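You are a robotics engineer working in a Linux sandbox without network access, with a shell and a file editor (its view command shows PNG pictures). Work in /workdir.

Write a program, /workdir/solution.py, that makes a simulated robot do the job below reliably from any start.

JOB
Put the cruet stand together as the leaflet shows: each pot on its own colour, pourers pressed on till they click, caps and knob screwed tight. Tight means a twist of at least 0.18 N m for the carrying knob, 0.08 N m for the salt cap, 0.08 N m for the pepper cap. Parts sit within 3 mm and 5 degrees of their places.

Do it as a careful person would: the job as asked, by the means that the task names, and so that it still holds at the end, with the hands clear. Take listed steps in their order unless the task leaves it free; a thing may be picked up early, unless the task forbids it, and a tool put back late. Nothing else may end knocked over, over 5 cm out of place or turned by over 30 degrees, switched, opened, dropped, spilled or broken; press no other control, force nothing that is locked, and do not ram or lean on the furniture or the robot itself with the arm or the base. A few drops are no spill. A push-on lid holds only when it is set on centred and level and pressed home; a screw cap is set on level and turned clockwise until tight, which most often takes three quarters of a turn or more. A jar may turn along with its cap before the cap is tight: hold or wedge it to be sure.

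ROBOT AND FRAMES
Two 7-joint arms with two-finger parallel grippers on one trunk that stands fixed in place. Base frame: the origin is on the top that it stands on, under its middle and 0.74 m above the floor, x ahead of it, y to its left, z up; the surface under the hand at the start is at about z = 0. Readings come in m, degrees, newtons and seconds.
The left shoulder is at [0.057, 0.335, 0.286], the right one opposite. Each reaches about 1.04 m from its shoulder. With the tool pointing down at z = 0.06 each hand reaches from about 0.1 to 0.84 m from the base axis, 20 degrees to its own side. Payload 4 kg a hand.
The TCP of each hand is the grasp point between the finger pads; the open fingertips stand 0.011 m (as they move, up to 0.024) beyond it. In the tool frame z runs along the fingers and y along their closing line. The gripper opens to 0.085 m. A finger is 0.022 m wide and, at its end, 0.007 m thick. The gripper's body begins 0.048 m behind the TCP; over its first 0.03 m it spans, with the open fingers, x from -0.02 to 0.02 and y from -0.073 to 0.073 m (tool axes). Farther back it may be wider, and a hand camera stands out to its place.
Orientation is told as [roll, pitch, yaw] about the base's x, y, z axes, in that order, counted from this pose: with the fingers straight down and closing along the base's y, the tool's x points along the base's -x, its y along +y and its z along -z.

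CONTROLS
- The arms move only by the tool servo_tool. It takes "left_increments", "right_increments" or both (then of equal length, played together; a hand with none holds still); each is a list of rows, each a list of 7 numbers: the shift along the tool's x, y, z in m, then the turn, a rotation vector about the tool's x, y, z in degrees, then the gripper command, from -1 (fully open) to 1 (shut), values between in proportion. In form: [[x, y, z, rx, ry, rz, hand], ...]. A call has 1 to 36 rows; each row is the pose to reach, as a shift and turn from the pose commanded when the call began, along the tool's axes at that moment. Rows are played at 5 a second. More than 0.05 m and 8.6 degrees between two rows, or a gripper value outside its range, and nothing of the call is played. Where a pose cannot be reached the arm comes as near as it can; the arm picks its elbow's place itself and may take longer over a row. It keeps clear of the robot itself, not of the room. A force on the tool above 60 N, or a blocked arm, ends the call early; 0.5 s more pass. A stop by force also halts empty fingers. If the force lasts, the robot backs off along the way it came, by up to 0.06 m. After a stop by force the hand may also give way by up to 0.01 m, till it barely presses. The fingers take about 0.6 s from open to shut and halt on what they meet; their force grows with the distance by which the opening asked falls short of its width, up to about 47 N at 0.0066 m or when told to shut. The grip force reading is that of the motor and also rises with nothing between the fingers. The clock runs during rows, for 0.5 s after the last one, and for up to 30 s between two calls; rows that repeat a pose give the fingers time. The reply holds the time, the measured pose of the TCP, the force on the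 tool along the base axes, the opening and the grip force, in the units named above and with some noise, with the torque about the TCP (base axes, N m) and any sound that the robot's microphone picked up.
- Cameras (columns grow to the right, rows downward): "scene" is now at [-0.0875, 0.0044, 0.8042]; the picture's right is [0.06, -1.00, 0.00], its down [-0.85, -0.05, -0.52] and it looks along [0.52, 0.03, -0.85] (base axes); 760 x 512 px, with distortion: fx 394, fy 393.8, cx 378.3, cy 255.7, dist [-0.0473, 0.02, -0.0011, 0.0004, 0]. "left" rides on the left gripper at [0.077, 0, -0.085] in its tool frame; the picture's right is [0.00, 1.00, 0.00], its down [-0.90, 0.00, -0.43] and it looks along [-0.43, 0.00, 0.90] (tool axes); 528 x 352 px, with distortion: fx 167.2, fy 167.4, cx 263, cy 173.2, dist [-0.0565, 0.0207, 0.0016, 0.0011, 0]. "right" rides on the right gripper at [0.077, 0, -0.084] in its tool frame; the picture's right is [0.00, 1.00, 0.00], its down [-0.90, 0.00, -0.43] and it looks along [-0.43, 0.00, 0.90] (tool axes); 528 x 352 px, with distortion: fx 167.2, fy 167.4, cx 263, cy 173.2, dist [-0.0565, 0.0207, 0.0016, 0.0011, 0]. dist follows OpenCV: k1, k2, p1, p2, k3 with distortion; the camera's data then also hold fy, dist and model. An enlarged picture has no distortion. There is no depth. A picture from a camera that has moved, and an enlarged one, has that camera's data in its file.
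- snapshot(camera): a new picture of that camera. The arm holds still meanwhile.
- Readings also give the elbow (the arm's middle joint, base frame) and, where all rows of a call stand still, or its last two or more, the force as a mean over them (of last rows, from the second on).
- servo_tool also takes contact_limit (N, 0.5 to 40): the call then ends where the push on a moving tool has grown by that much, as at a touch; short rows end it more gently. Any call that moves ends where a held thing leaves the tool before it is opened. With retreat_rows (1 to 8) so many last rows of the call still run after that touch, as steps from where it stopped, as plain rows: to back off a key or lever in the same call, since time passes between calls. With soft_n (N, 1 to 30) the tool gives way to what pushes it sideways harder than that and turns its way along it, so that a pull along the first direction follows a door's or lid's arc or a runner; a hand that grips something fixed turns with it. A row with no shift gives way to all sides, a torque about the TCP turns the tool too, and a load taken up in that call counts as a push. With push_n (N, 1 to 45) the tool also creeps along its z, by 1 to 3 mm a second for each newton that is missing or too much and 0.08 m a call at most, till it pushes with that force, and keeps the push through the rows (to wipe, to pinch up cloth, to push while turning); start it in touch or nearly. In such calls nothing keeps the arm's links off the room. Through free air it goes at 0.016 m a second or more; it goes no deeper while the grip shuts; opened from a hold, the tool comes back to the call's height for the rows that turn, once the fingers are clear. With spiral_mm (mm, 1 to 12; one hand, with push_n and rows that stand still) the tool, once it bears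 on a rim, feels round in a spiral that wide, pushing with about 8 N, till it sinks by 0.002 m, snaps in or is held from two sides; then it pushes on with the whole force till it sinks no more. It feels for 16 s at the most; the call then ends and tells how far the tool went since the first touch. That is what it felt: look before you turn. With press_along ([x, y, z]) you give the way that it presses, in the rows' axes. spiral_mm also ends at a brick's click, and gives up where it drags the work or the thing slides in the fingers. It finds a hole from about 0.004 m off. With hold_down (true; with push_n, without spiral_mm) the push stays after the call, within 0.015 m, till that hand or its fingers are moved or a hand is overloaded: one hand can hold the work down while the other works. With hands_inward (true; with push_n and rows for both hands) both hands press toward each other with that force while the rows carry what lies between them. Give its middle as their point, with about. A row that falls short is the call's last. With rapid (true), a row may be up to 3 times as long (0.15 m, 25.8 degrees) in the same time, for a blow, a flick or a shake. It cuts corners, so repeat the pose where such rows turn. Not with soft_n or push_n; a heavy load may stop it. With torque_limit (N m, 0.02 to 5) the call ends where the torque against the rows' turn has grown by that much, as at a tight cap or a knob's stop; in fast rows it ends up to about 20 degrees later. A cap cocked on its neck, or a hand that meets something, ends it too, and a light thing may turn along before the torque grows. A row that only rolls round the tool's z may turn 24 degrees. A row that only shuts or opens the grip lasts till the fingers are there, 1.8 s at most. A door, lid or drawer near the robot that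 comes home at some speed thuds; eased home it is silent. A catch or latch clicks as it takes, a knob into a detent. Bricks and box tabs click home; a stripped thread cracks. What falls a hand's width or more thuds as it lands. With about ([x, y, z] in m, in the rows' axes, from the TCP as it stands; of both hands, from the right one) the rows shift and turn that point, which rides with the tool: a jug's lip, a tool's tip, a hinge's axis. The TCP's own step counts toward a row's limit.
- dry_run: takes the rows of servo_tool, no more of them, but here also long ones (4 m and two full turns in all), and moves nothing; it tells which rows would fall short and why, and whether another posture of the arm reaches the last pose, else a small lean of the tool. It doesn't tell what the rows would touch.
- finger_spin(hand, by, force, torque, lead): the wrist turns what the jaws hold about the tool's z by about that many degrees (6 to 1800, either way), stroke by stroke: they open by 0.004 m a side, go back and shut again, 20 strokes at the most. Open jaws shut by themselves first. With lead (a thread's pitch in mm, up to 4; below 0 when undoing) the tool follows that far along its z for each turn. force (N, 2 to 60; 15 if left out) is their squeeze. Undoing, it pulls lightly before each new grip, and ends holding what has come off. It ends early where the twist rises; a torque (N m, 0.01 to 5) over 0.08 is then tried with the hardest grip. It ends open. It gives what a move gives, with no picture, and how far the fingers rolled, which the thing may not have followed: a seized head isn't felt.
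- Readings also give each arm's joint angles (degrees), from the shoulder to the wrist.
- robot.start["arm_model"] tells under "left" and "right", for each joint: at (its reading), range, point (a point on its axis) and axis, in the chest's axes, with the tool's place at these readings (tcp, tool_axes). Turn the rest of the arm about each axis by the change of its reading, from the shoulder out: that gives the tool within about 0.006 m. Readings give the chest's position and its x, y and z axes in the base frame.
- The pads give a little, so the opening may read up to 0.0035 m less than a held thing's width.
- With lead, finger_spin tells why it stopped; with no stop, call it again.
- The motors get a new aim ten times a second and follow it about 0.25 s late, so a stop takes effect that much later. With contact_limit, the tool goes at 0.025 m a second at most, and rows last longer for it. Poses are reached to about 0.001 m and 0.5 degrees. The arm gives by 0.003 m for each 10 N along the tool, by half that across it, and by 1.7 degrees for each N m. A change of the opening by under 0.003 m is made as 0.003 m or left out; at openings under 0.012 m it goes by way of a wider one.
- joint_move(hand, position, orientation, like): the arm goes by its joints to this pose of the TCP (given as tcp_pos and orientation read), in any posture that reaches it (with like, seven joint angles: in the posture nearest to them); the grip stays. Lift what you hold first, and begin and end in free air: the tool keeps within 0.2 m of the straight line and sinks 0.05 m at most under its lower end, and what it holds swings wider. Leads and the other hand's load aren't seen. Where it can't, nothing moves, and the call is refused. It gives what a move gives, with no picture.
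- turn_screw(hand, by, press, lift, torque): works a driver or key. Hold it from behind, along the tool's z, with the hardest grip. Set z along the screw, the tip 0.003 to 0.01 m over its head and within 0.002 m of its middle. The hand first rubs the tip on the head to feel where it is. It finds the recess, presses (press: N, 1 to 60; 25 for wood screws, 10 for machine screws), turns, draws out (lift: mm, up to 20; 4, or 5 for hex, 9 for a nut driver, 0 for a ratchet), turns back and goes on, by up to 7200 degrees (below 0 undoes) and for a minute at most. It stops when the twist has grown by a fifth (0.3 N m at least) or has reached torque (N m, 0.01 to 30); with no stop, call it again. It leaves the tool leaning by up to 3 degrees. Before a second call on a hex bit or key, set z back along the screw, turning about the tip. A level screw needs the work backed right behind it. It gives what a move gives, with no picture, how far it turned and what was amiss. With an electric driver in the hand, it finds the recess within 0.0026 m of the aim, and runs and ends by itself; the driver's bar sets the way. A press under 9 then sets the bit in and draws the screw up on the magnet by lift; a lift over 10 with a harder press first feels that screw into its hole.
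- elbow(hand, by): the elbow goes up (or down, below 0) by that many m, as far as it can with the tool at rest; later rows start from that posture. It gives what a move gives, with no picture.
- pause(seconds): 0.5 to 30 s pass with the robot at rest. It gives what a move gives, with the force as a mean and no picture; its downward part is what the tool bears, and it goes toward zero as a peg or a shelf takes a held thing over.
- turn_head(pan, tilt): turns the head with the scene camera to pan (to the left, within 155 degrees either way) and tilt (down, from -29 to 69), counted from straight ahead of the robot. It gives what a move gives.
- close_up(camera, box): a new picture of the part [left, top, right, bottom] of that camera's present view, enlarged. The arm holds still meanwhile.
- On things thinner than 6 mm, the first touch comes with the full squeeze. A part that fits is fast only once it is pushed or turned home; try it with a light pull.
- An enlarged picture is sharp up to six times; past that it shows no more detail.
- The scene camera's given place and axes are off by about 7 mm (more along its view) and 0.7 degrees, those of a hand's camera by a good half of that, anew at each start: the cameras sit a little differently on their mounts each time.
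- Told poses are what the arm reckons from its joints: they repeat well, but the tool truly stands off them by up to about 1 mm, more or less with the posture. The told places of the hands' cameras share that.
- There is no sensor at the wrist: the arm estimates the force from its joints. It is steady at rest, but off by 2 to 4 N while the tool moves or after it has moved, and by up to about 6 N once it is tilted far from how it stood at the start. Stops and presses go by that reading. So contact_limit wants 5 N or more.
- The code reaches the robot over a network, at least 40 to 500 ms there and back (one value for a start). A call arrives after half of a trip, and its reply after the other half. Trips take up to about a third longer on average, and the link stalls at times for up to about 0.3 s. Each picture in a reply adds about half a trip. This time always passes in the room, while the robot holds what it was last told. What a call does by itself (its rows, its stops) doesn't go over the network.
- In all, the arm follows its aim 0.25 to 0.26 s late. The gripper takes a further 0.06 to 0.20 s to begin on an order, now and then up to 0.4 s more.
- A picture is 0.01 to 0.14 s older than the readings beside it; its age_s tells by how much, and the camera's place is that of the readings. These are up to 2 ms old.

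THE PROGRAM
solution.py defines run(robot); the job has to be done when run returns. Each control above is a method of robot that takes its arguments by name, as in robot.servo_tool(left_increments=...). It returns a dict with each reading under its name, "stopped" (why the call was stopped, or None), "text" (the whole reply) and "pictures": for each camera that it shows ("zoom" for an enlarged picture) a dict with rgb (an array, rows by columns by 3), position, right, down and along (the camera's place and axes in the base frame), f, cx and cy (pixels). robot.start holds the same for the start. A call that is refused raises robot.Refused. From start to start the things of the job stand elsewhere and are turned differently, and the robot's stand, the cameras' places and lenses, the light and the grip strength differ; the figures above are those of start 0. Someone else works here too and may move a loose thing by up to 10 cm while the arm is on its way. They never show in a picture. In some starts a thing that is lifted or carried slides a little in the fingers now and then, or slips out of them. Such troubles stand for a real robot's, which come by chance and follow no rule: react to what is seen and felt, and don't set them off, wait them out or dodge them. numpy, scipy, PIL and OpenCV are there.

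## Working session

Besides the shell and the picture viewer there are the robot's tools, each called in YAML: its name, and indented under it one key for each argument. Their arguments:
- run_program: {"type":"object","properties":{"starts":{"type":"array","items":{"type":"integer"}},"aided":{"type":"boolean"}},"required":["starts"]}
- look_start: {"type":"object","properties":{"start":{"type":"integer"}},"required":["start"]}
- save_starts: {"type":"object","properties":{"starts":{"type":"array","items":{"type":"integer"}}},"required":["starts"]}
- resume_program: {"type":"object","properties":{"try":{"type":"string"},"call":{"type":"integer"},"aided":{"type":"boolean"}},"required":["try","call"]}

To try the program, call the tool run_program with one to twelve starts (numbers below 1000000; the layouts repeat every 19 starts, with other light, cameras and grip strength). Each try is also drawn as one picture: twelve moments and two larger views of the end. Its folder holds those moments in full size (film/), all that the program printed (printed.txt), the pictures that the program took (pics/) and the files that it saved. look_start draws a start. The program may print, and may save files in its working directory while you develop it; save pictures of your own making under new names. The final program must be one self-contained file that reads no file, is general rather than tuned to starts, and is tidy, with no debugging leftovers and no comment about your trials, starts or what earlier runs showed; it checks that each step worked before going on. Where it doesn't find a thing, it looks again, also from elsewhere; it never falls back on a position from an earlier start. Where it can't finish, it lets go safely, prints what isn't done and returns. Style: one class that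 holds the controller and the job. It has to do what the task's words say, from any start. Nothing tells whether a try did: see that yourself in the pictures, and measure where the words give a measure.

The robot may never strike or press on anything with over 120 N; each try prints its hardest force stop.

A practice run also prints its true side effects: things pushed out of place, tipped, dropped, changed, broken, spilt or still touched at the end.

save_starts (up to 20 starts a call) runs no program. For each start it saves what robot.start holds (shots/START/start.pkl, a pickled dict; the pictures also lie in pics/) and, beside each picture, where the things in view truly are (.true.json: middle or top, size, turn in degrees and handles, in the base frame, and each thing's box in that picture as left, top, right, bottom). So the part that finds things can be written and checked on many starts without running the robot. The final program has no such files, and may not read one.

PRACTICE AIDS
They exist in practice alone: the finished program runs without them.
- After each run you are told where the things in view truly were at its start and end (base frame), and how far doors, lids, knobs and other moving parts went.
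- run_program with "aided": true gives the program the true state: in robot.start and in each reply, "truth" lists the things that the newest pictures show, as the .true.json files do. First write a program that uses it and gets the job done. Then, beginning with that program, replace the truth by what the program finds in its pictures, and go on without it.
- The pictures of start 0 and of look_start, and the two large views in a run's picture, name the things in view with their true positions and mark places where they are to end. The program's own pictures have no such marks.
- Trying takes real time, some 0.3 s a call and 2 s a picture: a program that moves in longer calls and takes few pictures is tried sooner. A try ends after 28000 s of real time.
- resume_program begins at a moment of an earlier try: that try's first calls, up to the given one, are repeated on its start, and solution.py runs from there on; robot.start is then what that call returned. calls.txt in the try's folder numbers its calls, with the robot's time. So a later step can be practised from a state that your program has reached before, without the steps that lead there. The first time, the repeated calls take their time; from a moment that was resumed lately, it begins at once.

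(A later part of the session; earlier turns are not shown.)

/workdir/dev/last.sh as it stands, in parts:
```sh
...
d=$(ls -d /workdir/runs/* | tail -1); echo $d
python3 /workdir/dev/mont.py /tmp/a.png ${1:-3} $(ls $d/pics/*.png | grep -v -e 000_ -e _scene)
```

run_program:
  starts: [2,4,5,6,7,10,11,12,13,15,16,18]
  aided: true

```text
start 2: the program ran to its end; ended at 130 s after 84 calls; force stops 0; side effects: none; picture: runs/018_start2/film.png
truly, at the start (base frame, m): cruet stand foot middle [0.507, -0.02, 0.079], turned 90.0 degrees; holder plate middle [0.437, -0.29, 0.012], turned 90.0 degrees; handle sleeve middle [0.392, 0.306, 0.054], turned 92.0 degrees; oil cruet middle [0.553, -0.352, 0.059], turned 90.0 degrees; vinegar cruet middle [0.553, -0.228, 0.059], turned 90.0 degrees; salt shaker middle [0.466, 0.167, 0.034], turned 92.0 degrees; pepper shaker middle [0.464, 0.237, 0.034], turned 92.0 degrees; piri-piri bottle middle [0.396, 0.166, 0.047], turned 92.0 degrees; toothpick pot middle [0.394, 0.236, 0.041], turned 92.0 degrees; carrying knob middle [0.525, 0.324, 0.019], turned -67.0 degrees; oil pourer middle [0.613, -0.318, 0.023], turned 90.0 degrees; vinegar pourer middle [0.613, -0.262, 0.023], turned 90.0 degrees; salt cap middle [0.541, 0.17, 0.011], turned 92.0 degrees; pepper cap middle [0.539, 0.239, 0.011], turned 92.0 degrees; shaker tray middle [0.499, 0.238, 0.013], turned 92.0 degrees; cruet stand leaflet middle [0.189, 0.0, 0.133], turned 81.0 degrees
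truly, at the end (base frame, m): cruet stand foot middle [0.507, -0.02, 0.079], turned 90.0 degrees; holder plate middle [0.437, -0.29, 0.012], turned 90.0 degrees; handle sleeve middle [0.392, 0.306, 0.054], turned 92.0 degrees; oil cruet middle [0.553, -0.352, 0.059], turned 90.0 degrees; vinegar cruet middle [0.553, -0.228, 0.059], turned 90.0 degrees; salt shaker middle [0.466, 0.167, 0.034], turned 92.0 degrees; pepper shaker middle [0.464, 0.237, 0.034], turned 92.0 degrees; piri-piri bottle middle [0.396, 0.166, 0.047], turned 92.0 degrees; toothpick pot middle [0.394, 0.236, 0.041], turned 92.0 degrees; carrying knob middle [0.525, 0.324, 0.019], turned -67.0 degrees; oil pourer middle [0.613, -0.318, 0.023], turned 90.0 degrees; vinegar pourer middle [0.613, -0.262, 0.023], turned 90.0 degrees; salt cap middle [0.541, 0.17, 0.011], turned 92.0 degrees; pepper cap middle [0.539, 0.239, 0.011], turned 92.0 degrees; cruet tray middle [0.505, -0.29, 0.006], turned 90.0 degrees; shaker tray middle [0.499, 0.238, 0.013], turned 92.0 degrees
[(10.6, [-28.0, 13.0, -19.0, 79.0, 4.0, 89.0, 9.0], None), (18.0, [-24.0, 13.0, -14.0, 79.0, 3.0, 89.0, 10.0], None)]

start 4: the program ran to its end; ended at 132 s after 85 calls; force stops 0; side effects: none; picture: runs/018_start4/film.png
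truly, at the start (base frame, m): cruet stand foot middle [0.48, 0.07, 0.079], turned 90.0 degrees; holder plate middle [0.437, -0.19, 0.012], turned 90.0 degrees; handle sleeve middle [0.4, 0.4, 0.054], turned 90.0 degrees; oil cruet middle [0.553, -0.252, 0.059], turned 90.0 degrees; vinegar cruet middle [0.553, -0.128, 0.059], turned 90.0 degrees; salt shaker middle [0.47, 0.26, 0.034], turned 90.0 degrees; pepper shaker middle [0.457, 0.341, 0.034], turned -155.0 degrees; piri-piri bottle middle [0.4, 0.26, 0.047], turned 90.0 degrees; toothpick pot middle [0.4, 0.33, 0.041], turned 90.0 degrees; carrying knob middle [0.533, 0.416, 0.019], turned 115.0 degrees; oil pourer middle [0.613, -0.218, 0.023], turned 90.0 degrees; vinegar pourer middle [0.613, -0.162, 0.023], turned 90.0 degrees; salt cap middle [0.581, 0.197, 0.007], turned -96.0 degrees; pepper cap middle [0.525, 0.324, 0.011], turned 86.0 degrees; cruet tray middle [0.505, -0.19, 0.006], turned 90.0 degrees; shaker tray middle [0.505, 0.33, 0.013], turned 90.0 degrees
truly, at the end (base frame, m): cruet stand foot middle [0.48, 0.07, 0.079], turned 90.0 degrees; holder plate middle [0.437, -0.19, 0.012], turned 90.0 degrees; handle sleeve middle [0.4, 0.4, 0.054], turned 90.0 degrees; oil cruet middle [0.553, -0.252, 0.059], turned 90.0 degrees; vinegar cruet middle [0.553, -0.128, 0.059], turned 90.0 degrees; salt shaker middle [0.47, 0.26, 0.034], turned 90.0 degrees; pepper shaker middle [0.457, 0.341, 0.034], turned -155.0 degrees; piri-piri bottle middle [0.4, 0.26, 0.047], turned 90.0 degrees; toothpick pot middle [0.4, 0.33, 0.041], turned 90.0 degrees; carrying knob middle [0.533, 0.416, 0.019], turned 115.0 degrees; oil pourer middle [0.613, -0.218, 0.023], turned 90.0 degrees; vinegar pourer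 middle [0.613, -0.162, 0.023], turned 90.0 degrees; salt cap middle [0.581, 0.197, 0.007], turned -96.0 degrees; pepper cap middle [0.525, 0.324, 0.011], turned 86.0 degrees; shaker tray middle [0.505, 0.33, 0.013], turned 90.0 degrees; cruet tray middle [0.505, -0.19, 0.006], turned 90.0 degrees
[(11.9, [-24.0, 13.0, -15.0, 79.0, 3.0, 88.0, 10.0], None), (19.3, [-24.0, 13.0, -15.0, 79.0, 3.0, 89.0, 10.0], None)]

start 5: the program ran to its end; ended at 140 s after 81 calls; force stops 0; side effects: none; picture: runs/018_start5/film.png
truly, at the start (base frame, m): cruet stand foot middle [0.482, -0.041, 0.079], turned 88.0 degrees; holder plate middle [0.437, -0.29, 0.012], turned 90.0 degrees; handle sleeve middle [0.4, 0.307, 0.054], turned 88.0 degrees; oil cruet middle [0.553, -0.352, 0.059], turned 90.0 degrees; vinegar cruet middle [0.553, -0.228, 0.059], turned 90.0 degrees; salt shaker middle [0.464, 0.164, 0.034], turned 88.0 degrees; pepper shaker middle [0.455, 0.225, 0.034], turned -174.0 degrees; piri-piri bottle middle [0.394, 0.167, 0.047], turned 88.0 degrees; toothpick pot middle [0.397, 0.237, 0.041], turned 88.0 degrees; carrying knob middle [0.524, 0.308, 0.019], turned 111.0 degrees; oil pourer middle [0.613, -0.318, 0.023], turned 90.0 degrees; vinegar pourer middle [0.613, -0.262, 0.023], turned 90.0 degrees; salt cap middle [0.539, 0.161, 0.011], turned 88.0 degrees; pepper cap middle [0.542, 0.231, 0.011], turned 88.0 degrees; shaker tray middle [0.502, 0.233, 0.013], turned 88.0 degrees; cruet stand leaflet middle [0.211, -0.033, 0.133], turned 84.0 degrees
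truly, at the end (base frame, m): cruet stand foot middle [0.482, -0.041, 0.079], turned 88.0 degrees; holder plate middle [0.437, -0.29, 0.012], turned 90.0 degrees; handle sleeve middle [0.4, 0.307, 0.054], turned 88.0 degrees; oil cruet middle [0.553, -0.352, 0.059], turned 90.0 degrees; vinegar cruet middle [0.553, -0.228, 0.059], turned 90.0 degrees; salt shaker middle [0.464, 0.164, 0.034], turned 88.0 degrees; pepper shaker middle [0.455, 0.225, 0.034], turned -174.0 degrees; piri-piri bottle middle [0.394, 0.167, 0.047], turned 88.0 degrees; toothpick pot middle [0.397, 0.237, 0.041], turned 88.0 degrees; carrying knob middle [0.524, 0.308, 0.019], turned 111.0 degrees; oil pourer middle [0.613, -0.318, 0.023], turned 90.0 degrees; vinegar pourer middle [0.613, -0.262, 0.023], turned 90.0 degrees; salt cap middle [0.539, 0.161, 0.011], turned 88.0 degrees; pepper cap middle [0.542, 0.231, 0.011], turned 88.0 degrees; cruet tray middle [0.505, -0.29, 0.006], turned 90.0 degrees; shaker tray middle [0.502, 0.233, 0.013], turned 88.0 degrees
[(11.5, [-28.0, 13.0, -19.0, 79.0, 4.0, 89.0, 9.0], None), (19.1, [-24.0, 13.0, -14.0, 79.0, 3.0, 89.0, 10.0], None)]

start 6: the program ran to its end; ended at 134 s after 84 calls; force stops 0; side effects: none; picture: runs/018_start6/film.png
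truly, at the start (base frame, m): cruet stand foot middle [0.48, 0.029, 0.079], turned 98.0 degrees; holder plate middle [0.437, -0.24, 0.012], turned 90.0 degrees; handle sleeve middle [0.4, 0.35, 0.054], turned 90.0 degrees; oil cruet middle [0.553, -0.302, 0.059], turned 90.0 degrees; vinegar cruet middle [0.553, -0.178, 0.059], turned 90.0 degrees; salt shaker middle [0.47, 0.21, 0.034], turned 90.0 degrees; pepper shaker middle [0.46, 0.282, 0.034], turned 144.0 degrees; piri-piri bottle middle [0.4, 0.21, 0.047], turned 90.0 degrees; toothpick pot middle [0.4, 0.28, 0.041], turned 90.0 degrees; carrying knob middle [0.475, 0.361, 0.019], turned 123.0 degrees; oil pourer middle [0.613, -0.268, 0.023], turned 90.0 degrees; vinegar pourer middle [0.613, -0.212, 0.023], turned 90.0 degrees; salt cap middle [0.546, 0.226, 0.011], turned 128.0 degrees; pepper cap middle [0.545, 0.28, 0.011], turned 90.0 degrees; cruet tray middle [0.505, -0.24, 0.006], turned 90.0 degrees; cruet stand leaflet middle [0.195, -0.003, 0.133], turned 85.0 degrees
truly, at the end (base frame, m): cruet stand foot middle [0.48, 0.029, 0.079], turned 98.0 degrees; holder plate middle [0.437, -0.24, 0.012], turned 90.0 degrees; handle sleeve middle [0.4, 0.35, 0.054], turned 90.0 degrees; oil cruet middle [0.553, -0.302, 0.059], turned 90.0 degrees; vinegar cruet middle [0.553, -0.178, 0.059], turned 90.0 degrees; salt shaker middle [0.47, 0.21, 0.034], turned 90.0 degrees; pepper shaker middle [0.46, 0.282, 0.034], turned 144.0 degrees; piri-piri bottle middle [0.4, 0.21, 0.047], turned 90.0 degrees; toothpick pot middle [0.4, 0.28, 0.041], turned 90.0 degrees; carrying knob middle [0.475, 0.361, 0.019], turned 123.0 degrees; oil pourer middle [0.613, -0.268, 0.023], turned 90.0 degrees; vinegar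 pourer middle [0.613, -0.212, 0.023], turned 90.0 degrees; salt cap middle [0.546, 0.226, 0.011], turned 128.0 degrees; pepper cap middle [0.545, 0.28, 0.011], turned 90.0 degrees; shaker tray middle [0.505, 0.28, 0.013], turned 90.0 degrees; cruet tray middle [0.505, -0.24, 0.006], turned 90.0 degrees
[(10.5, [-26.0, 13.0, -17.0, 79.0, 4.0, 88.0, 10.0], None), (17.9, [-24.0, 12.0, -14.0, 79.0, 3.0, 89.0, 10.0], None)]

start 7: the program ran to its end; ended at 135 s after 86 calls; force stops 0; side effects: none; picture: runs/018_start7/film.png
truly, at the start (base frame, m): cruet stand foot middle [0.5, -0.03, 0.079], turned 82.0 degrees; holder plate middle [0.437, -0.29, 0.012], turned 90.0 degrees; handle sleeve middle [0.4, 0.3, 0.054], turned 90.0 degrees; oil cruet middle [0.553, -0.352, 0.059], turned 90.0 degrees; vinegar cruet middle [0.553, -0.228, 0.059], turned 90.0 degrees; salt shaker middle [0.47, 0.16, 0.034], turned 90.0 degrees; pepper shaker middle [0.472, 0.277, 0.034], turned 1.0 degrees; piri-piri bottle middle [0.4, 0.16, 0.047], turned 90.0 degrees; toothpick pot middle [0.4, 0.23, 0.041], turned 90.0 degrees; carrying knob middle [0.528, 0.289, 0.019], turned 47.0 degrees; oil pourer middle [0.613, -0.318, 0.023], turned 90.0 degrees; vinegar pourer middle [0.613, -0.262, 0.023], turned 90.0 degrees; salt cap middle [0.545, 0.16, 0.011], turned 90.0 degrees; pepper cap middle [0.545, 0.23, 0.011], turned 90.0 degrees; cruet stand leaflet middle [0.2, -0.004, 0.133], turned 101.0 degrees; cruet tray middle [0.505, -0.29, 0.006], turned 90.0 degrees
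truly, at the end (base frame, m): cruet stand foot middle [0.5, -0.03, 0.079], turned 82.0 degrees; holder plate middle [0.437, -0.29, 0.012], turned 90.0 degrees; handle sleeve middle [0.4, 0.3, 0.054], turned 90.0 degrees; oil cruet middle [0.553, -0.352, 0.059], turned 90.0 degrees; vinegar cruet middle [0.553, -0.228, 0.059], turned 90.0 degrees; salt shaker middle [0.47, 0.16, 0.034], turned 90.0 degrees; pepper shaker middle [0.472, 0.277, 0.034], turned 1.0 degrees; piri-piri bottle middle [0.4, 0.16, 0.047], turned 90.0 degrees; toothpick pot middle [0.4, 0.23, 0.041], turned 90.0 degrees; carrying knob middle [0.528, 0.289, 0.019], turned 47.0 degrees; oil pourer middle [0.613, -0.318, 0.023], turned 90.0 degrees; vinegar pourer middle [0.613, -0.262, 0.023], turned 90.0 degrees; salt cap middle [0.545, 0.16, 0.011], turned 90.0 degrees; pepper cap middle [0.545, 0.23, 0.011], turned 90.0 degrees; cruet tray middle [0.505, -0.29, 0.006], turned 90.0 degrees; shaker tray middle [0.505, 0.23, 0.013], turned 90.0 degrees
[(9.8, [-27.0, 13.0, -18.0, 79.0, 4.0, 89.0, 10.0], None), (17.2, [-25.0, 12.0, -15.0, 79.0, 3.0, 88.0, 10.0], None)]

start 10: the program ran to its end; ended at 115 s after 82 calls; force stops 0; side effects: none; picture: runs/018_start10/film.png
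truly, at the start (base frame, m): cruet stand foot middle [0.499, -0.033, 0.079], turned 91.0 degrees; holder plate middle [0.437, -0.29, 0.012], turned 90.0 degrees; handle sleeve middle [0.4, 0.3, 0.054], turned 90.0 degrees; oil cruet middle [0.553, -0.352, 0.059], turned 90.0 degrees; vinegar cruet middle [0.553, -0.228, 0.059], turned 90.0 degrees; salt shaker middle [0.47, 0.16, 0.034], turned 90.0 degrees; pepper shaker middle [0.47, 0.23, 0.034], turned 90.0 degrees; piri-piri bottle middle [0.4, 0.16, 0.047], turned 90.0 degrees; toothpick pot middle [0.4, 0.23, 0.041], turned 90.0 degrees; carrying knob middle [0.518, 0.32, 0.019], turned -116.0 degrees; oil pourer middle [0.613, -0.318, 0.023], turned 90.0 degrees; vinegar pourer middle [0.613, -0.262, 0.023], turned 90.0 degrees; salt cap middle [0.545, 0.16, 0.011], turned 90.0 degrees; pepper cap middle [0.549, 0.218, 0.011], turned 121.0 degrees; shaker tray middle [0.505, 0.23, 0.013], turned 90.0 degrees; cruet tray middle [0.505, -0.29, 0.006], turned 90.0 degrees
truly, at the end (base frame, m): cruet stand foot middle [0.499, -0.033, 0.079], turned 91.0 degrees; holder plate middle [0.437, -0.29, 0.012], turned 90.0 degrees; handle sleeve middle [0.4, 0.3, 0.054], turned 90.0 degrees; oil cruet middle [0.553, -0.352, 0.059], turned 90.0 degrees; vinegar cruet middle [0.553, -0.228, 0.059], turned 90.0 degrees; salt shaker middle [0.47, 0.16, 0.034], turned 90.0 degrees; pepper shaker middle [0.47, 0.23, 0.034], turned 90.0 degrees; piri-piri bottle middle [0.4, 0.16, 0.047], turned 90.0 degrees; toothpick pot middle [0.4, 0.23, 0.041], turned 90.0 degrees; carrying knob middle [0.518, 0.32, 0.019], turned -116.0 degrees; oil pourer middle [0.613, -0.318, 0.023], turned 90.0 degrees; vinegar pourer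 middle [0.613, -0.262, 0.023], turned 90.0 degrees; salt cap middle [0.545, 0.16, 0.011], turned 90.0 degrees; pepper cap middle [0.549, 0.218, 0.011], turned 121.0 degrees; cruet tray middle [0.505, -0.29, 0.006], turned 90.0 degrees; shaker tray middle [0.505, 0.23, 0.013], turned 90.0 degrees
[(10.2, [-25.0, 13.0, -16.0, 79.0, 3.0, 89.0, 10.0], None), (17.6, [-24.0, 12.0, -13.0, 79.0, 3.0, 88.0, 10.0], None)]

start 11: the program ran to its end; ended at 113 s after 80 calls; force stops 0; side effects: none; picture: runs/018_start11/film.png
truly, at the start (base frame, m): cruet stand foot middle [0.506, 0.083, 0.079], turned 84.0 degrees; holder plate middle [0.437, -0.19, 0.012], turned 90.0 degrees; handle sleeve middle [0.4, 0.4, 0.054], turned 90.0 degrees; oil cruet middle [0.553, -0.252, 0.059], turned 90.0 degrees; vinegar cruet middle [0.553, -0.128, 0.059], turned 90.0 degrees; salt shaker middle [0.47, 0.26, 0.034], turned 90.0 degrees; pepper shaker middle [0.47, 0.33, 0.034], turned 90.0 degrees; piri-piri bottle middle [0.4, 0.26, 0.047], turned 90.0 degrees; toothpick pot middle [0.4, 0.33, 0.041], turned 90.0 degrees; carrying knob middle [0.485, 0.394, 0.019], turned -114.0 degrees; oil pourer middle [0.613, -0.218, 0.023], turned 90.0 degrees; vinegar pourer middle [0.613, -0.162, 0.023], turned 90.0 degrees; salt cap middle [0.545, 0.26, 0.011], turned 90.0 degrees; pepper cap middle [0.533, 0.314, 0.011], turned -14.0 degrees; cruet stand leaflet middle [0.172, 0.032, 0.133], turned 92.0 degrees; cruet tray middle [0.505, -0.19, 0.006], turned 90.0 degrees
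truly, at the end (base frame, m): cruet stand foot middle [0.506, 0.083, 0.079], turned 84.0 degrees; holder plate middle [0.437, -0.19, 0.012], turned 90.0 degrees; handle sleeve middle [0.4, 0.4, 0.054], turned 90.0 degrees; oil cruet middle [0.553, -0.252, 0.059], turned 90.0 degrees; vinegar cruet middle [0.553, -0.128, 0.059], turned 90.0 degrees; salt shaker middle [0.47, 0.26, 0.034], turned 90.0 degrees; pepper shaker middle [0.47, 0.33, 0.034], turned 90.0 degrees; piri-piri bottle middle [0.4, 0.26, 0.047], turned 90.0 degrees; toothpick pot middle [0.4, 0.33, 0.041], turned 90.0 degrees; carrying knob middle [0.485, 0.394, 0.019], turned -114.0 degrees; oil pourer middle [0.613, -0.218, 0.023], turned 90.0 degrees; vinegar pourer middle [0.613, -0.162, 0.023], turned 90.0 degrees; salt cap middle [0.545, 0.26, 0.011], turned 90.0 degrees; pepper cap middle [0.533, 0.314, 0.011], turned -14.0 degrees; shaker tray middle [0.505, 0.33, 0.013], turned 90.0 degrees; cruet tray middle [0.505, -0.19, 0.006], turned 90.0 degrees
[(11.0, [-25.0, 13.0, -16.0, 79.0, 3.0, 89.0, 10.0], None), (18.0, [-25.0, 12.0, -16.0, 79.0, 3.0, 88.0, 10.0], None)]

start 12: the program ran to its end; ended at 135 s after 82 calls; force stops 0; side effects: none; picture: runs/018_start12/film.png
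truly, at the start (base frame, m): cruet stand foot middle [0.485, 0.016, 0.079], turned 79.0 degrees; holder plate middle [0.437, -0.24, 0.012], turned 90.0 degrees; handle sleeve middle [0.397, 0.349, 0.054], turned 89.0 degrees; oil cruet middle [0.553, -0.302, 0.059], turned 90.0 degrees; vinegar cruet middle [0.553, -0.178, 0.059], turned 90.0 degrees; salt shaker middle [0.466, 0.208, 0.034], turned 89.0 degrees; pepper shaker middle [0.486, 0.294, 0.034], turned 125.0 degrees; piri-piri bottle middle [0.396, 0.209, 0.047], turned 89.0 degrees; toothpick pot middle [0.397, 0.279, 0.041], turned 89.0 degrees; carrying knob middle [0.48, 0.359, 0.019], turned 124.0 degrees; oil pourer middle [0.613, -0.268, 0.023], turned 90.0 degrees; vinegar pourer middle [0.613, -0.212, 0.023], turned 90.0 degrees; salt cap middle [0.562, 0.228, 0.011], turned 102.0 degrees; pepper cap middle [0.542, 0.277, 0.011], turned 89.0 degrees; shaker tray middle [0.502, 0.278, 0.013], turned 89.0 degrees; cruet stand leaflet middle [0.198, -0.003, 0.133], turned 92.0 degrees
truly, at the end (base frame, m): cruet stand foot middle [0.485, 0.016, 0.079], turned 79.0 degrees; holder plate middle [0.437, -0.24, 0.012], turned 90.0 degrees; handle sleeve middle [0.397, 0.349, 0.054], turned 89.0 degrees; oil cruet middle [0.553, -0.302, 0.059], turned 90.0 degrees; vinegar cruet middle [0.553, -0.178, 0.059], turned 90.0 degrees; salt shaker middle [0.466, 0.208, 0.034], turned 89.0 degrees; pepper shaker middle [0.486, 0.294, 0.034], turned 125.0 degrees; piri-piri bottle middle [0.396, 0.209, 0.047], turned 89.0 degrees; toothpick pot middle [0.397, 0.279, 0.041], turned 89.0 degrees; carrying knob middle [0.48, 0.359, 0.019], turned 124.0 degrees; oil pourer middle [0.613, -0.268, 0.023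], turned 90.0 degrees; vinegar pourer middle [0.613, -0.212, 0.023], turned 90.0 degrees; salt cap middle [0.562, 0.228, 0.011], turned 102.0 degrees; pepper cap middle [0.542, 0.277, 0.011], turned 89.0 degrees; shaker tray middle [0.502, 0.278, 0.013], turned 89.0 degrees; cruet tray middle [0.505, -0.24, 0.006], turned 90.0 degrees
[(11.4, [-27.0, 13.0, -19.0, 79.0, 4.0, 89.0, 9.0], None), (19.0, [-25.0, 12.0, -15.0, 79.0, 3.0, 88.0, 10.0], None)]

start 13: the program ran to its end; ended at 155 s after 80 calls; force stops 0; side effects: none; picture: runs/018_start13/film.png
truly, at the start (base frame, m): cruet stand foot middle [0.512, -0.03, 0.079], turned 85.0 degrees; holder plate middle [0.437, -0.29, 0.012], turned 90.0 degrees; handle sleeve middle [0.391, 0.299, 0.054], turned 92.0 degrees; oil cruet middle [0.553, -0.352, 0.059], turned 90.0 degrees; vinegar cruet middle [0.553, -0.228, 0.059], turned 90.0 degrees; salt shaker middle [0.467, 0.162, 0.034], turned 92.0 degrees; pepper shaker middle [0.464, 0.232, 0.034], turned 92.0 degrees; piri-piri bottle middle [0.397, 0.16, 0.047], turned 92.0 degrees; toothpick pot middle [0.394, 0.23, 0.041], turned 92.0 degrees; carrying knob middle [0.498, 0.291, 0.019], turned 3.0 degrees; oil pourer middle [0.613, -0.318, 0.023], turned 90.0 degrees; vinegar pourer middle [0.613, -0.262, 0.023], turned 90.0 degrees; salt cap middle [0.581, 0.158, 0.011], turned 41.0 degrees; pepper cap middle [0.539, 0.236, 0.011], turned 92.0 degrees; shaker tray middle [0.499, 0.234, 0.013], turned 92.0 degrees; cruet tray middle [0.505, -0.29, 0.006], turned 90.0 degrees
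truly, at the end (base frame, m): cruet stand foot middle [0.512, -0.03, 0.079], turned 85.0 degrees; holder plate middle [0.437, -0.29, 0.012], turned 90.0 degrees; handle sleeve middle [0.391, 0.299, 0.054], turned 92.0 degrees; oil cruet middle [0.553, -0.352, 0.059], turned 90.0 degrees; vinegar cruet middle [0.553, -0.228, 0.059], turned 90.0 degrees; salt shaker middle [0.467, 0.162, 0.034], turned 92.0 degrees; pepper shaker middle [0.464, 0.232, 0.034], turned 92.0 degrees; piri-piri bottle middle [0.397, 0.16, 0.047], turned 92.0 degrees; toothpick pot middle [0.394, 0.23, 0.041], turned 92.0 degrees; carrying knob middle [0.498, 0.291, 0.019], turned 3.0 degrees; oil pourer middle [0.613, -0.318, 0.023], turned 90.0 degrees; vinegar pourer middle [0.613, -0.262, 0.023], turned 90.0 degrees; salt cap middle [0.581, 0.158, 0.011], turned 41.0 degrees; pepper cap middle [0.539, 0.236, 0.011], turned 92.0 degrees; cruet tray middle [0.505, -0.29, 0.006], turned 90.0 degrees; shaker tray middle [0.499, 0.234, 0.013], turned 92.0 degrees
[(11.9, [-25.0, 13.0, -15.0, 79.0, 3.0, 89.0, 10.0], None), (19.6, [-24.0, 12.0, -15.0, 79.0, 3.0, 89.0, 10.0], None)]

start 15: the program ran to its end; ended at 134 s after 78 calls; force stops 0; side effects: none; picture: runs/018_start15/film.png
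truly, at the start (base frame, m): cruet stand foot middle [0.429, -0.039, 0.079], turned 127.0 degrees; holder plate middle [0.585, -0.249, 0.012], turned 135.0 degrees; handle sleeve middle [0.141, 0.141, 0.054], turned 135.0 degrees; oil cruet middle [0.711, -0.211, 0.059], turned 135.0 degrees; vinegar cruet middle [0.623, -0.123, 0.059], turned 135.0 degrees; salt shaker middle [0.29, 0.092, 0.034], turned 135.0 degrees; pepper shaker middle [0.24, 0.142, 0.034], turned 135.0 degrees; piri-piri bottle middle [0.24, 0.043, 0.047], turned 135.0 degrees; toothpick pot middle [0.191, 0.092, 0.041], turned 135.0 degrees; carrying knob middle [0.192, 0.181, 0.019], turned -139.0 degrees; oil pourer middle [0.729, -0.145, 0.023], turned 135.0 degrees; vinegar pourer middle [0.689, -0.105, 0.023], turned 135.0 degrees; salt cap middle [0.343, 0.145, 0.011], turned 135.0 degrees; pepper cap middle [0.308, 0.188, 0.011], turned -137.0 degrees; cruet stand leaflet middle [0.226, -0.21, 0.133], turned 139.0 degrees; shaker tray middle [0.265, 0.166, 0.013], turned 135.0 degrees
truly, at the end (base frame, m): cruet stand foot middle [0.429, -0.039, 0.079], turned 127.0 degrees; holder plate middle [0.585, -0.249, 0.012], turned 135.0 degrees; handle sleeve middle [0.141, 0.141, 0.054], turned 135.0 degrees; oil cruet middle [0.711, -0.211, 0.059], turned 135.0 degrees; vinegar cruet middle [0.623, -0.123, 0.059], turned 135.0 degrees; salt shaker middle [0.29, 0.092, 0.034], turned 135.0 degrees; pepper shaker middle [0.24, 0.142, 0.034], turned 135.0 degrees; piri-piri bottle middle [0.24, 0.043, 0.047], turned 135.0 degrees; toothpick pot middle [0.191, 0.092, 0.041], turned 135.0 degrees; carrying knob middle [0.192, 0.181, 0.019], turned -139.0 degrees; oil pourer middle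 [0.729, -0.145, 0.023], turned 135.0 degrees; vinegar pourer middle [0.689, -0.105, 0.023], turned 135.0 degrees; salt cap middle [0.343, 0.145, 0.011], turned 135.0 degrees; pepper cap middle [0.308, 0.188, 0.011], turned -137.0 degrees; cruet stand leaflet middle [0.226, -0.21, 0.133], turned 139.0 degrees
[(10.1, [-28.0, 13.0, -19.0, 79.0, 4.0, 89.0, 9.0], None), (17.8, [-24.0, 13.0, -14.0, 79.0, 3.0, 89.0, 10.0], None)]

start 16: the program ran to its end; ended at 137 s after 82 calls; force stops 0; side effects: none; picture: runs/018_start16/film.png
truly, at the start (base frame, m): cruet stand foot middle [0.433, -0.037, 0.079], turned 127.0 degrees; holder plate middle [0.585, -0.249, 0.012], turned 135.0 degrees; handle sleeve middle [0.137, 0.173, 0.054], turned 126.0 degrees; oil cruet middle [0.711, -0.211, 0.059], turned 135.0 degrees; vinegar cruet middle [0.623, -0.123, 0.059], turned 135.0 degrees; salt shaker middle [0.276, 0.101, 0.034], turned 126.0 degrees; pepper shaker middle [0.235, 0.158, 0.034], turned 126.0 degrees; piri-piri bottle middle [0.22, 0.06, 0.047], turned 126.0 degrees; toothpick pot middle [0.178, 0.117, 0.041], turned 126.0 degrees; carrying knob middle [0.218, 0.226, 0.019], turned -92.0 degrees; oil pourer middle [0.729, -0.145, 0.023], turned 135.0 degrees; vinegar pourer middle [0.689, -0.105, 0.023], turned 135.0 degrees; salt cap middle [0.369, 0.148, 0.011], turned -64.0 degrees; pepper cap middle [0.311, 0.18, 0.011], turned 161.0 degrees; cruet stand leaflet middle [0.27, -0.256, 0.133], turned 129.0 degrees; cruet tray middle [0.633, -0.201, 0.006], turned 135.0 degrees
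truly, at the end (base frame, m): cruet stand foot middle [0.433, -0.037, 0.079], turned 127.0 degrees; holder plate middle [0.585, -0.249, 0.012], turned 135.0 degrees; handle sleeve middle [0.137, 0.173, 0.054], turned 126.0 degrees; oil cruet middle [0.711, -0.211, 0.059], turned 135.0 degrees; vinegar cruet middle [0.623, -0.123, 0.059], turned 135.0 degrees; salt shaker middle [0.276, 0.101, 0.034], turned 126.0 degrees; pepper shaker middle [0.235, 0.158, 0.034], turned 126.0 degrees; piri-piri bottle middle [0.22, 0.06, 0.047], turned 126.0 degrees; toothpick pot middle [0.178, 0.117, 0.041], turned 126.0 degrees; carrying knob middle [0.218, 0.226, 0.019], turned -92.0 degrees; oil pourer middle [0.729, -0.145, 0.023], turned 135.0 degrees; vinegar pourer middle [0.689, -0.105, 0.023], turned 135.0 degrees; salt cap middle [0.369, 0.148, 0.011], turned -64.0 degrees; pepper cap middle [0.311, 0.18, 0.011], turned 161.0 degrees; cruet stand leaflet middle [0.27, -0.256, 0.133], turned 129.0 degrees
[(11.5, [-24.0, 13.0, -14.0, 79.0, 3.0, 89.0, 10.0], None), (18.9, [-24.0, 13.0, -14.0, 79.0, 3.0, 89.0, 10.0], None)]

start 18: the program ran to its end; ended at 138 s after 84 calls; force stops 0; side effects: none; picture: runs/018_start18/film.png
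truly, at the start (base frame, m): cruet stand foot middle [0.478, 0.08, 0.079], turned 93.0 degrees; holder plate middle [0.437, -0.19, 0.012], turned 90.0 degrees; handle sleeve middle [0.4, 0.4, 0.054], turned 90.0 degrees; oil cruet middle [0.553, -0.252, 0.059], turned 90.0 degrees; vinegar cruet middle [0.553, -0.128, 0.059], turned 90.0 degrees; salt shaker middle [0.47, 0.26, 0.034], turned 90.0 degrees; pepper shaker middle [0.47, 0.33, 0.034], turned 90.0 degrees; piri-piri bottle middle [0.4, 0.26, 0.047], turned 90.0 degrees; toothpick pot middle [0.4, 0.33, 0.041], turned 90.0 degrees; carrying knob middle [0.5, 0.412, 0.019], turned -129.0 degrees; oil pourer middle [0.613, -0.218, 0.023], turned 90.0 degrees; vinegar pourer middle [0.613, -0.162, 0.023], turned 90.0 degrees; salt cap middle [0.545, 0.26, 0.011], turned 90.0 degrees; pepper cap middle [0.555, 0.369, 0.011], turned 9.0 degrees; cruet stand leaflet middle [0.196, 0.048, 0.133], turned 98.0 degrees; shaker tray middle [0.505, 0.33, 0.013], turned 90.0 degrees
truly, at the end (base frame, m): cruet stand foot middle [0.478, 0.08, 0.079], turned 93.0 degrees; holder plate middle [0.437, -0.19, 0.012], turned 90.0 degrees; handle sleeve middle [0.4, 0.4, 0.054], turned 90.0 degrees; oil cruet middle [0.553, -0.252, 0.059], turned 90.0 degrees; vinegar cruet middle [0.553, -0.128, 0.059], turned 90.0 degrees; salt shaker middle [0.47, 0.26, 0.034], turned 90.0 degrees; pepper shaker middle [0.47, 0.33, 0.034], turned 90.0 degrees; piri-piri bottle middle [0.4, 0.26, 0.047], turned 90.0 degrees; toothpick pot middle [0.4, 0.33, 0.041], turned 90.0 degrees; carrying knob middle [0.5, 0.412, 0.019], turned -129.0 degrees; oil pourer middle [0.613, -0.218, 0.023], turned 90.0 degrees; vinegar pourer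 middle [0.613, -0.162, 0.023], turned 90.0 degrees; salt cap middle [0.545, 0.26, 0.011], turned 90.0 degrees; pepper cap middle [0.555, 0.369, 0.011], turned 9.0 degrees; shaker tray middle [0.505, 0.33, 0.013], turned 90.0 degrees; cruet tray middle [0.505, -0.19, 0.006], turned 90.0 degrees
[(10.2, [-25.0, 12.0, -15.0, 80.0, 3.0, 88.0, 10.0], None), (17.5, [-25.0, 12.0, -15.0, 80.0, 3.0, 88.0, 10.0], None)]
```

```bash
cd /workdir; cat > dev/data.py <<'E'
import glob,pickle,re,numpy as np,cv2
def runs(*pre):
    out={}
    for p in pre or ('017','018'):
        for d in sorted(glob.glob(f'/workdir/runs/{p}_start*')): out[int(d.split('start')[-1])]=d
    return dict(sorted(out.items()))
def load(d): return pickle.load(open(d+'/log.pkl','rb'))
def save(path,ims,cols,size=None):
    if size: ims=[cv2.resize(i,None,fx=min(size[0]/i.shape[1],size[1]/i.shape[0]),fy=min(size[0]/i.shape[1],size[1]/i.shape[0]),interpolation=cv2.INTER_AREA) for i in ims]
    h=max(i.shape[0] for i in ims); w=max(i.shape[1] for i in ims)
    W=np.zeros((h*((len(ims)+cols-1)//cols),w*cols,3),np.uint8)
    for k,i in enumerate(ims): W[(k//cols)*h:(k//cols)*h+i.shape[0],(k%cols)*w:(k%cols)*w+i.shape[1]]=i
    cv2.imwrite(path,W[...,::-1])
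E
cd dev; python3 - <<'E'
from data import *
ims=[]
for s,d in runs().items():
    L,st=load(d)
    if s==1:
        for e in L: print(e['tag'],e['pic']['rgb'].shape,round(e['pic']['f']),round(e['pic']['cx']),round(e['pic']['cy']),np.round(e['pic']['along'],2),end=' | ')
        print(L[1]['pic'].keys())
    i=L[1]['pic']['rgb'].copy(); cv2.putText(i,str(s),(5,30),0,1,(255,0,0),2); ims.append(i)
save('/tmp/a.png',ims,4,(500,340))
E
```

```text
scene (512, 760, 3) 390 378 256 [ 0.5  -0.   -0.87] | overview (511, 760, 3) 661 382 271 [ 0.5  -0.   -0.87] | tile (511, 760, 3) 1022 5 159 [ 0.5  -0.   -0.87] | tile (511, 760, 3) 1034 382 159 [ 0.5  -0.   -0.87] | tile (511, 760, 3) 1021 760 159 [ 0.5  -0.   -0.87] | tile (511, 760, 3) 1362 -25 548 [ 0.5  -0.   -0.87] | tile (511, 760, 3) 1363 383 545 [ 0.5  -0.   -0.87] | tile (511, 760, 3) 1351 788 544 [ 0.5  -0.   -0.87] | foot (354, 528, 3) 523 264 352 [-0.37  0.22 -0.9 ] | foot (354, 528, 3) 412 275 325 [-0.35 -0.62 -0.7 ] | foot (354, 528, 3) 417 182 287 [ 0.08 -0.42 -0.9 ] | foot (354, 528, 3) 532 385 264 [-0.42 -0.11 -0.9 ] | foot (354, 528, 3) 420 160 286 [-0.11  0.42 -0.9 ] | foot (354, 528, 3) 500 366 266 [ 0.4   0.14 -0.9 ] | foot (354, 528, 3) 409 276 325 [ 0.35  0.62 -0.7 ] | salt shaker (354, 528, 3) 421 280 324 [-0.61  0.38 -0.7 ] | piri-piri bottle (354, 528, 3) 475 253 200 [-0.15  0.4  -0.9 ] | salt cap (354, 528, 3) 615 287 417 [-0.1 -0.7 -0.7] | pepper shaker (354, 528, 3) 415 270 325 [-0.46 -0.54 -0.7 ] | toothpick pot (354, 528, 3) 474 272 212 [-0.26 -0.34 -0.9 ] | pepper cap (354, 528, 3) 500 258 388 [-0.41  0.58 -0.7 ] | handle sleeve (354, 528, 3) 427 278 191 [-0.2  -0.39 -0.9 ] | carrying knob (354, 528, 3) 584 277 256 [-0.2  -0.38 -0.9 ] | foot (354, 528, 3) 588 266 365 [-0.32 -0.29 -0.9 ] | foot (354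, 528, 3) 410 248 325 [ 0.47 -0.53 -0.7 ] | foot (354, 528, 3) 432 185 284 [ 0.43 -0.06 -0.9 ] | foot (354, 528, 3) 376 357 288 [-0.03 -0.43 -0.9 ] | foot (354, 528, 3) 457 183 283 [-0.43  0.03 -0.9 ] | foot (354, 528, 3) 389 363 288 [-0.01  0.43 -0.9 ] | foot (354, 528, 3) 410 248 325 [-0.47  0.53 -0.7 ] | vinegar cruet (354, 528, 3) 430 282 179 [-0.12 -0.41 -0.9 ] | vinegar pourer (354, 528, 3) 623 251 254 [ 0.11 -0.42 -0.9 ] | holder plate (354, 528, 3) 279 235 302 [-0.59 -0.4  -0.7 ] | oil pourer (354, 528, 3) 551 264 246 [-0.28  0.32 -0.9 ] | oil cruet (354, 528, 3) 491 260 180 [-0.01  0.43 -0.9 ] | dict_keys(['position', 'right', 'down', 'along', 'f', 'cx', 'cy', 'age_s', 'rgb'])
```

View /tmp/a.png

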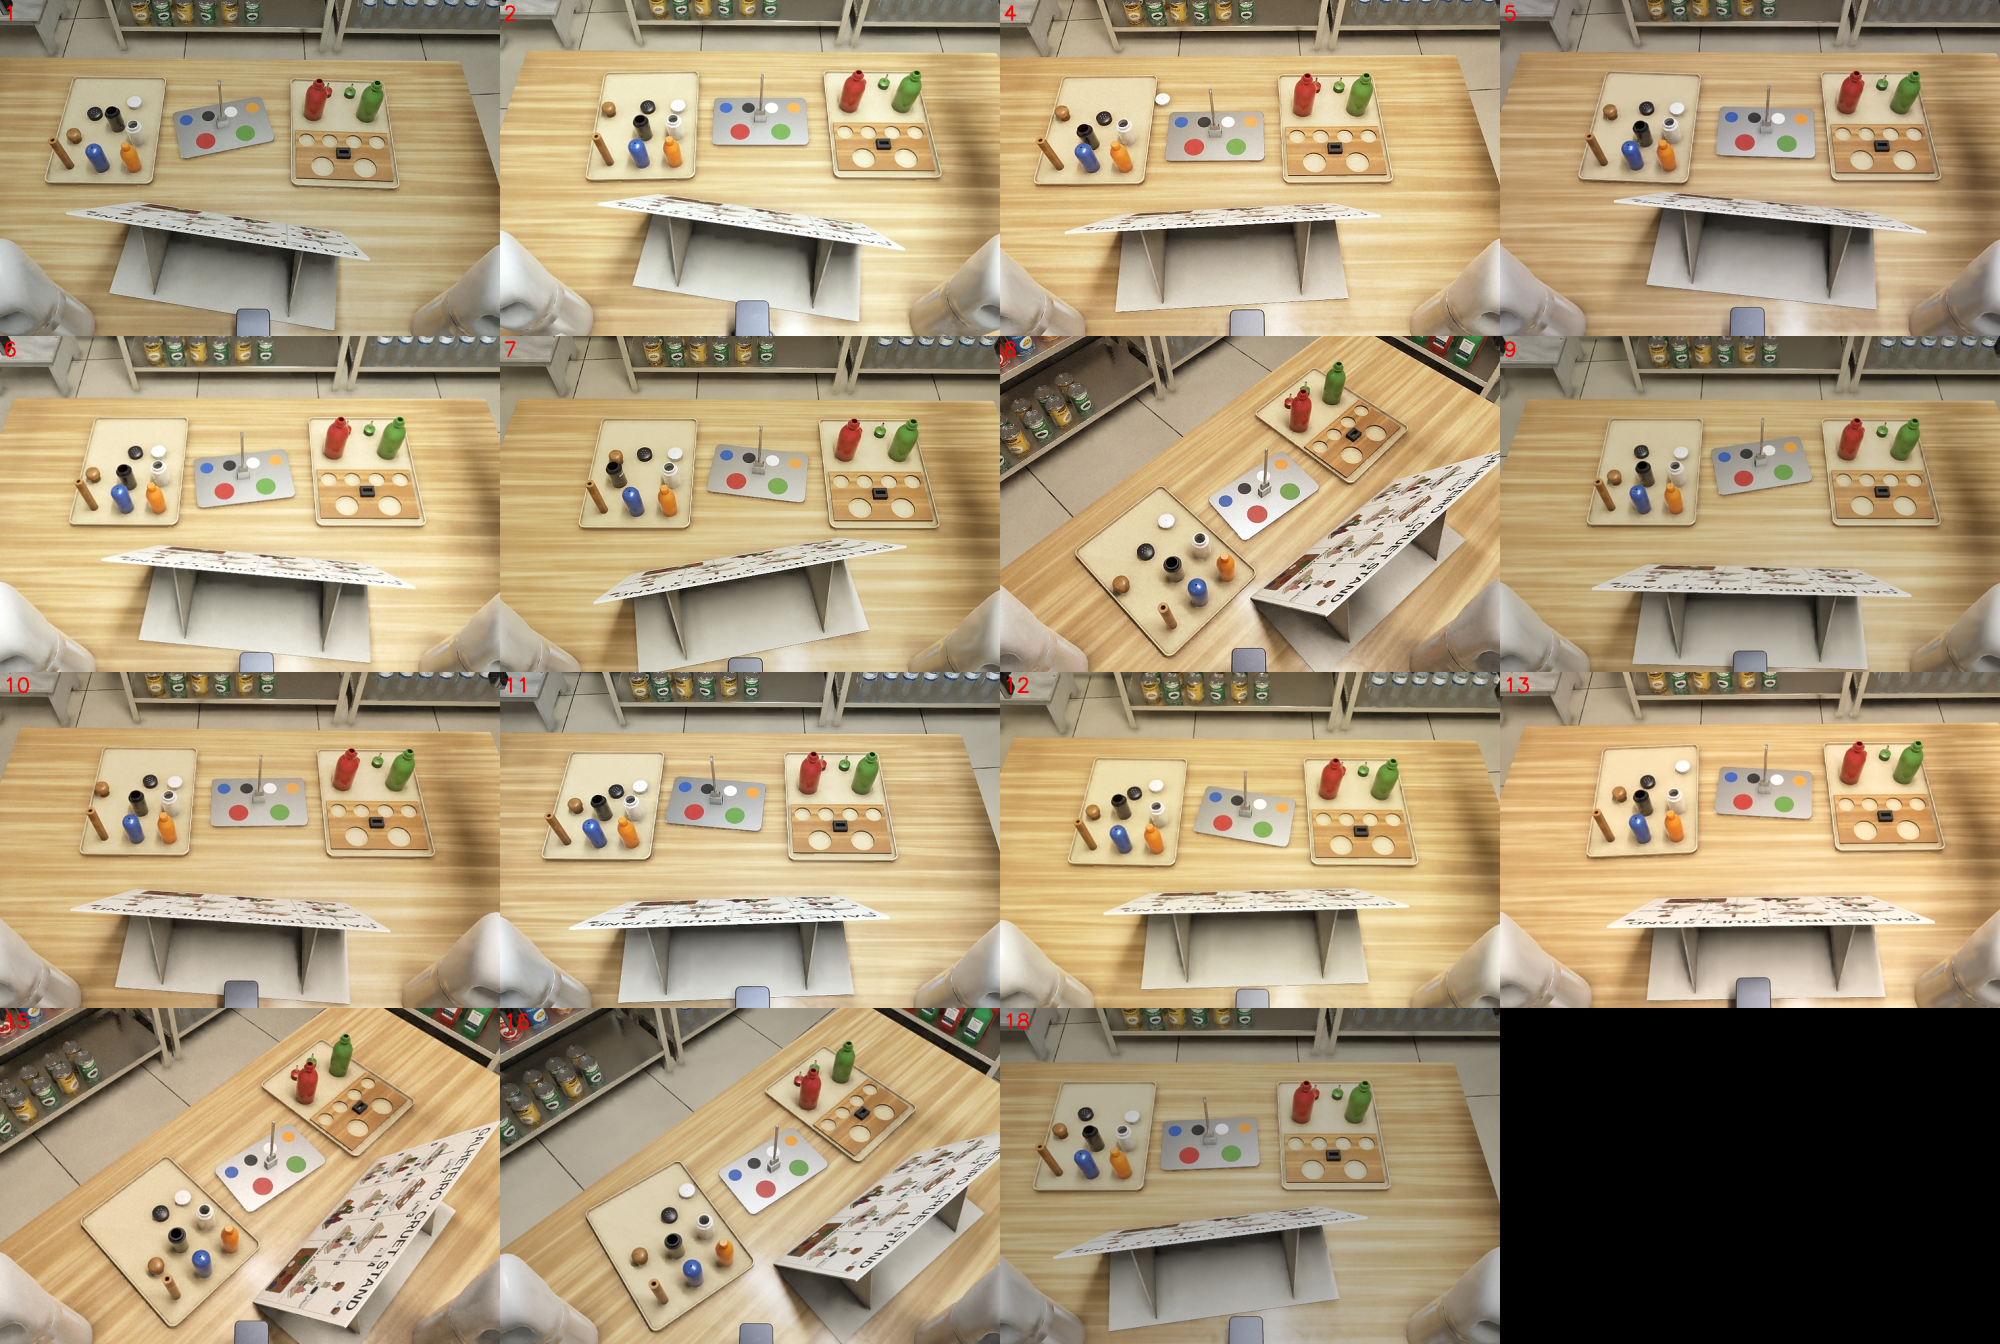

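```bash
cd /workdir/dev; python3 - <<'E'
from data import *
ims=[]
R=runs()
for s in (2,5,8,13,18):
    L,st=load(R[s])
    F=[e for e in L if e['tag']=='foot']
    ims+=[F[i]['pic']['rgb'] for i in (0,1,2,4,10,13)]
for s in (4,7,15):
    L,st=load(R[s])
    ims+=[e['pic']['rgb'] for e in L if e['cam']!='scene' and e['tag']!='foot'][:12]
save('/tmp/a.png',ims,6,(300,200))
E
```

```text
(no output)
```

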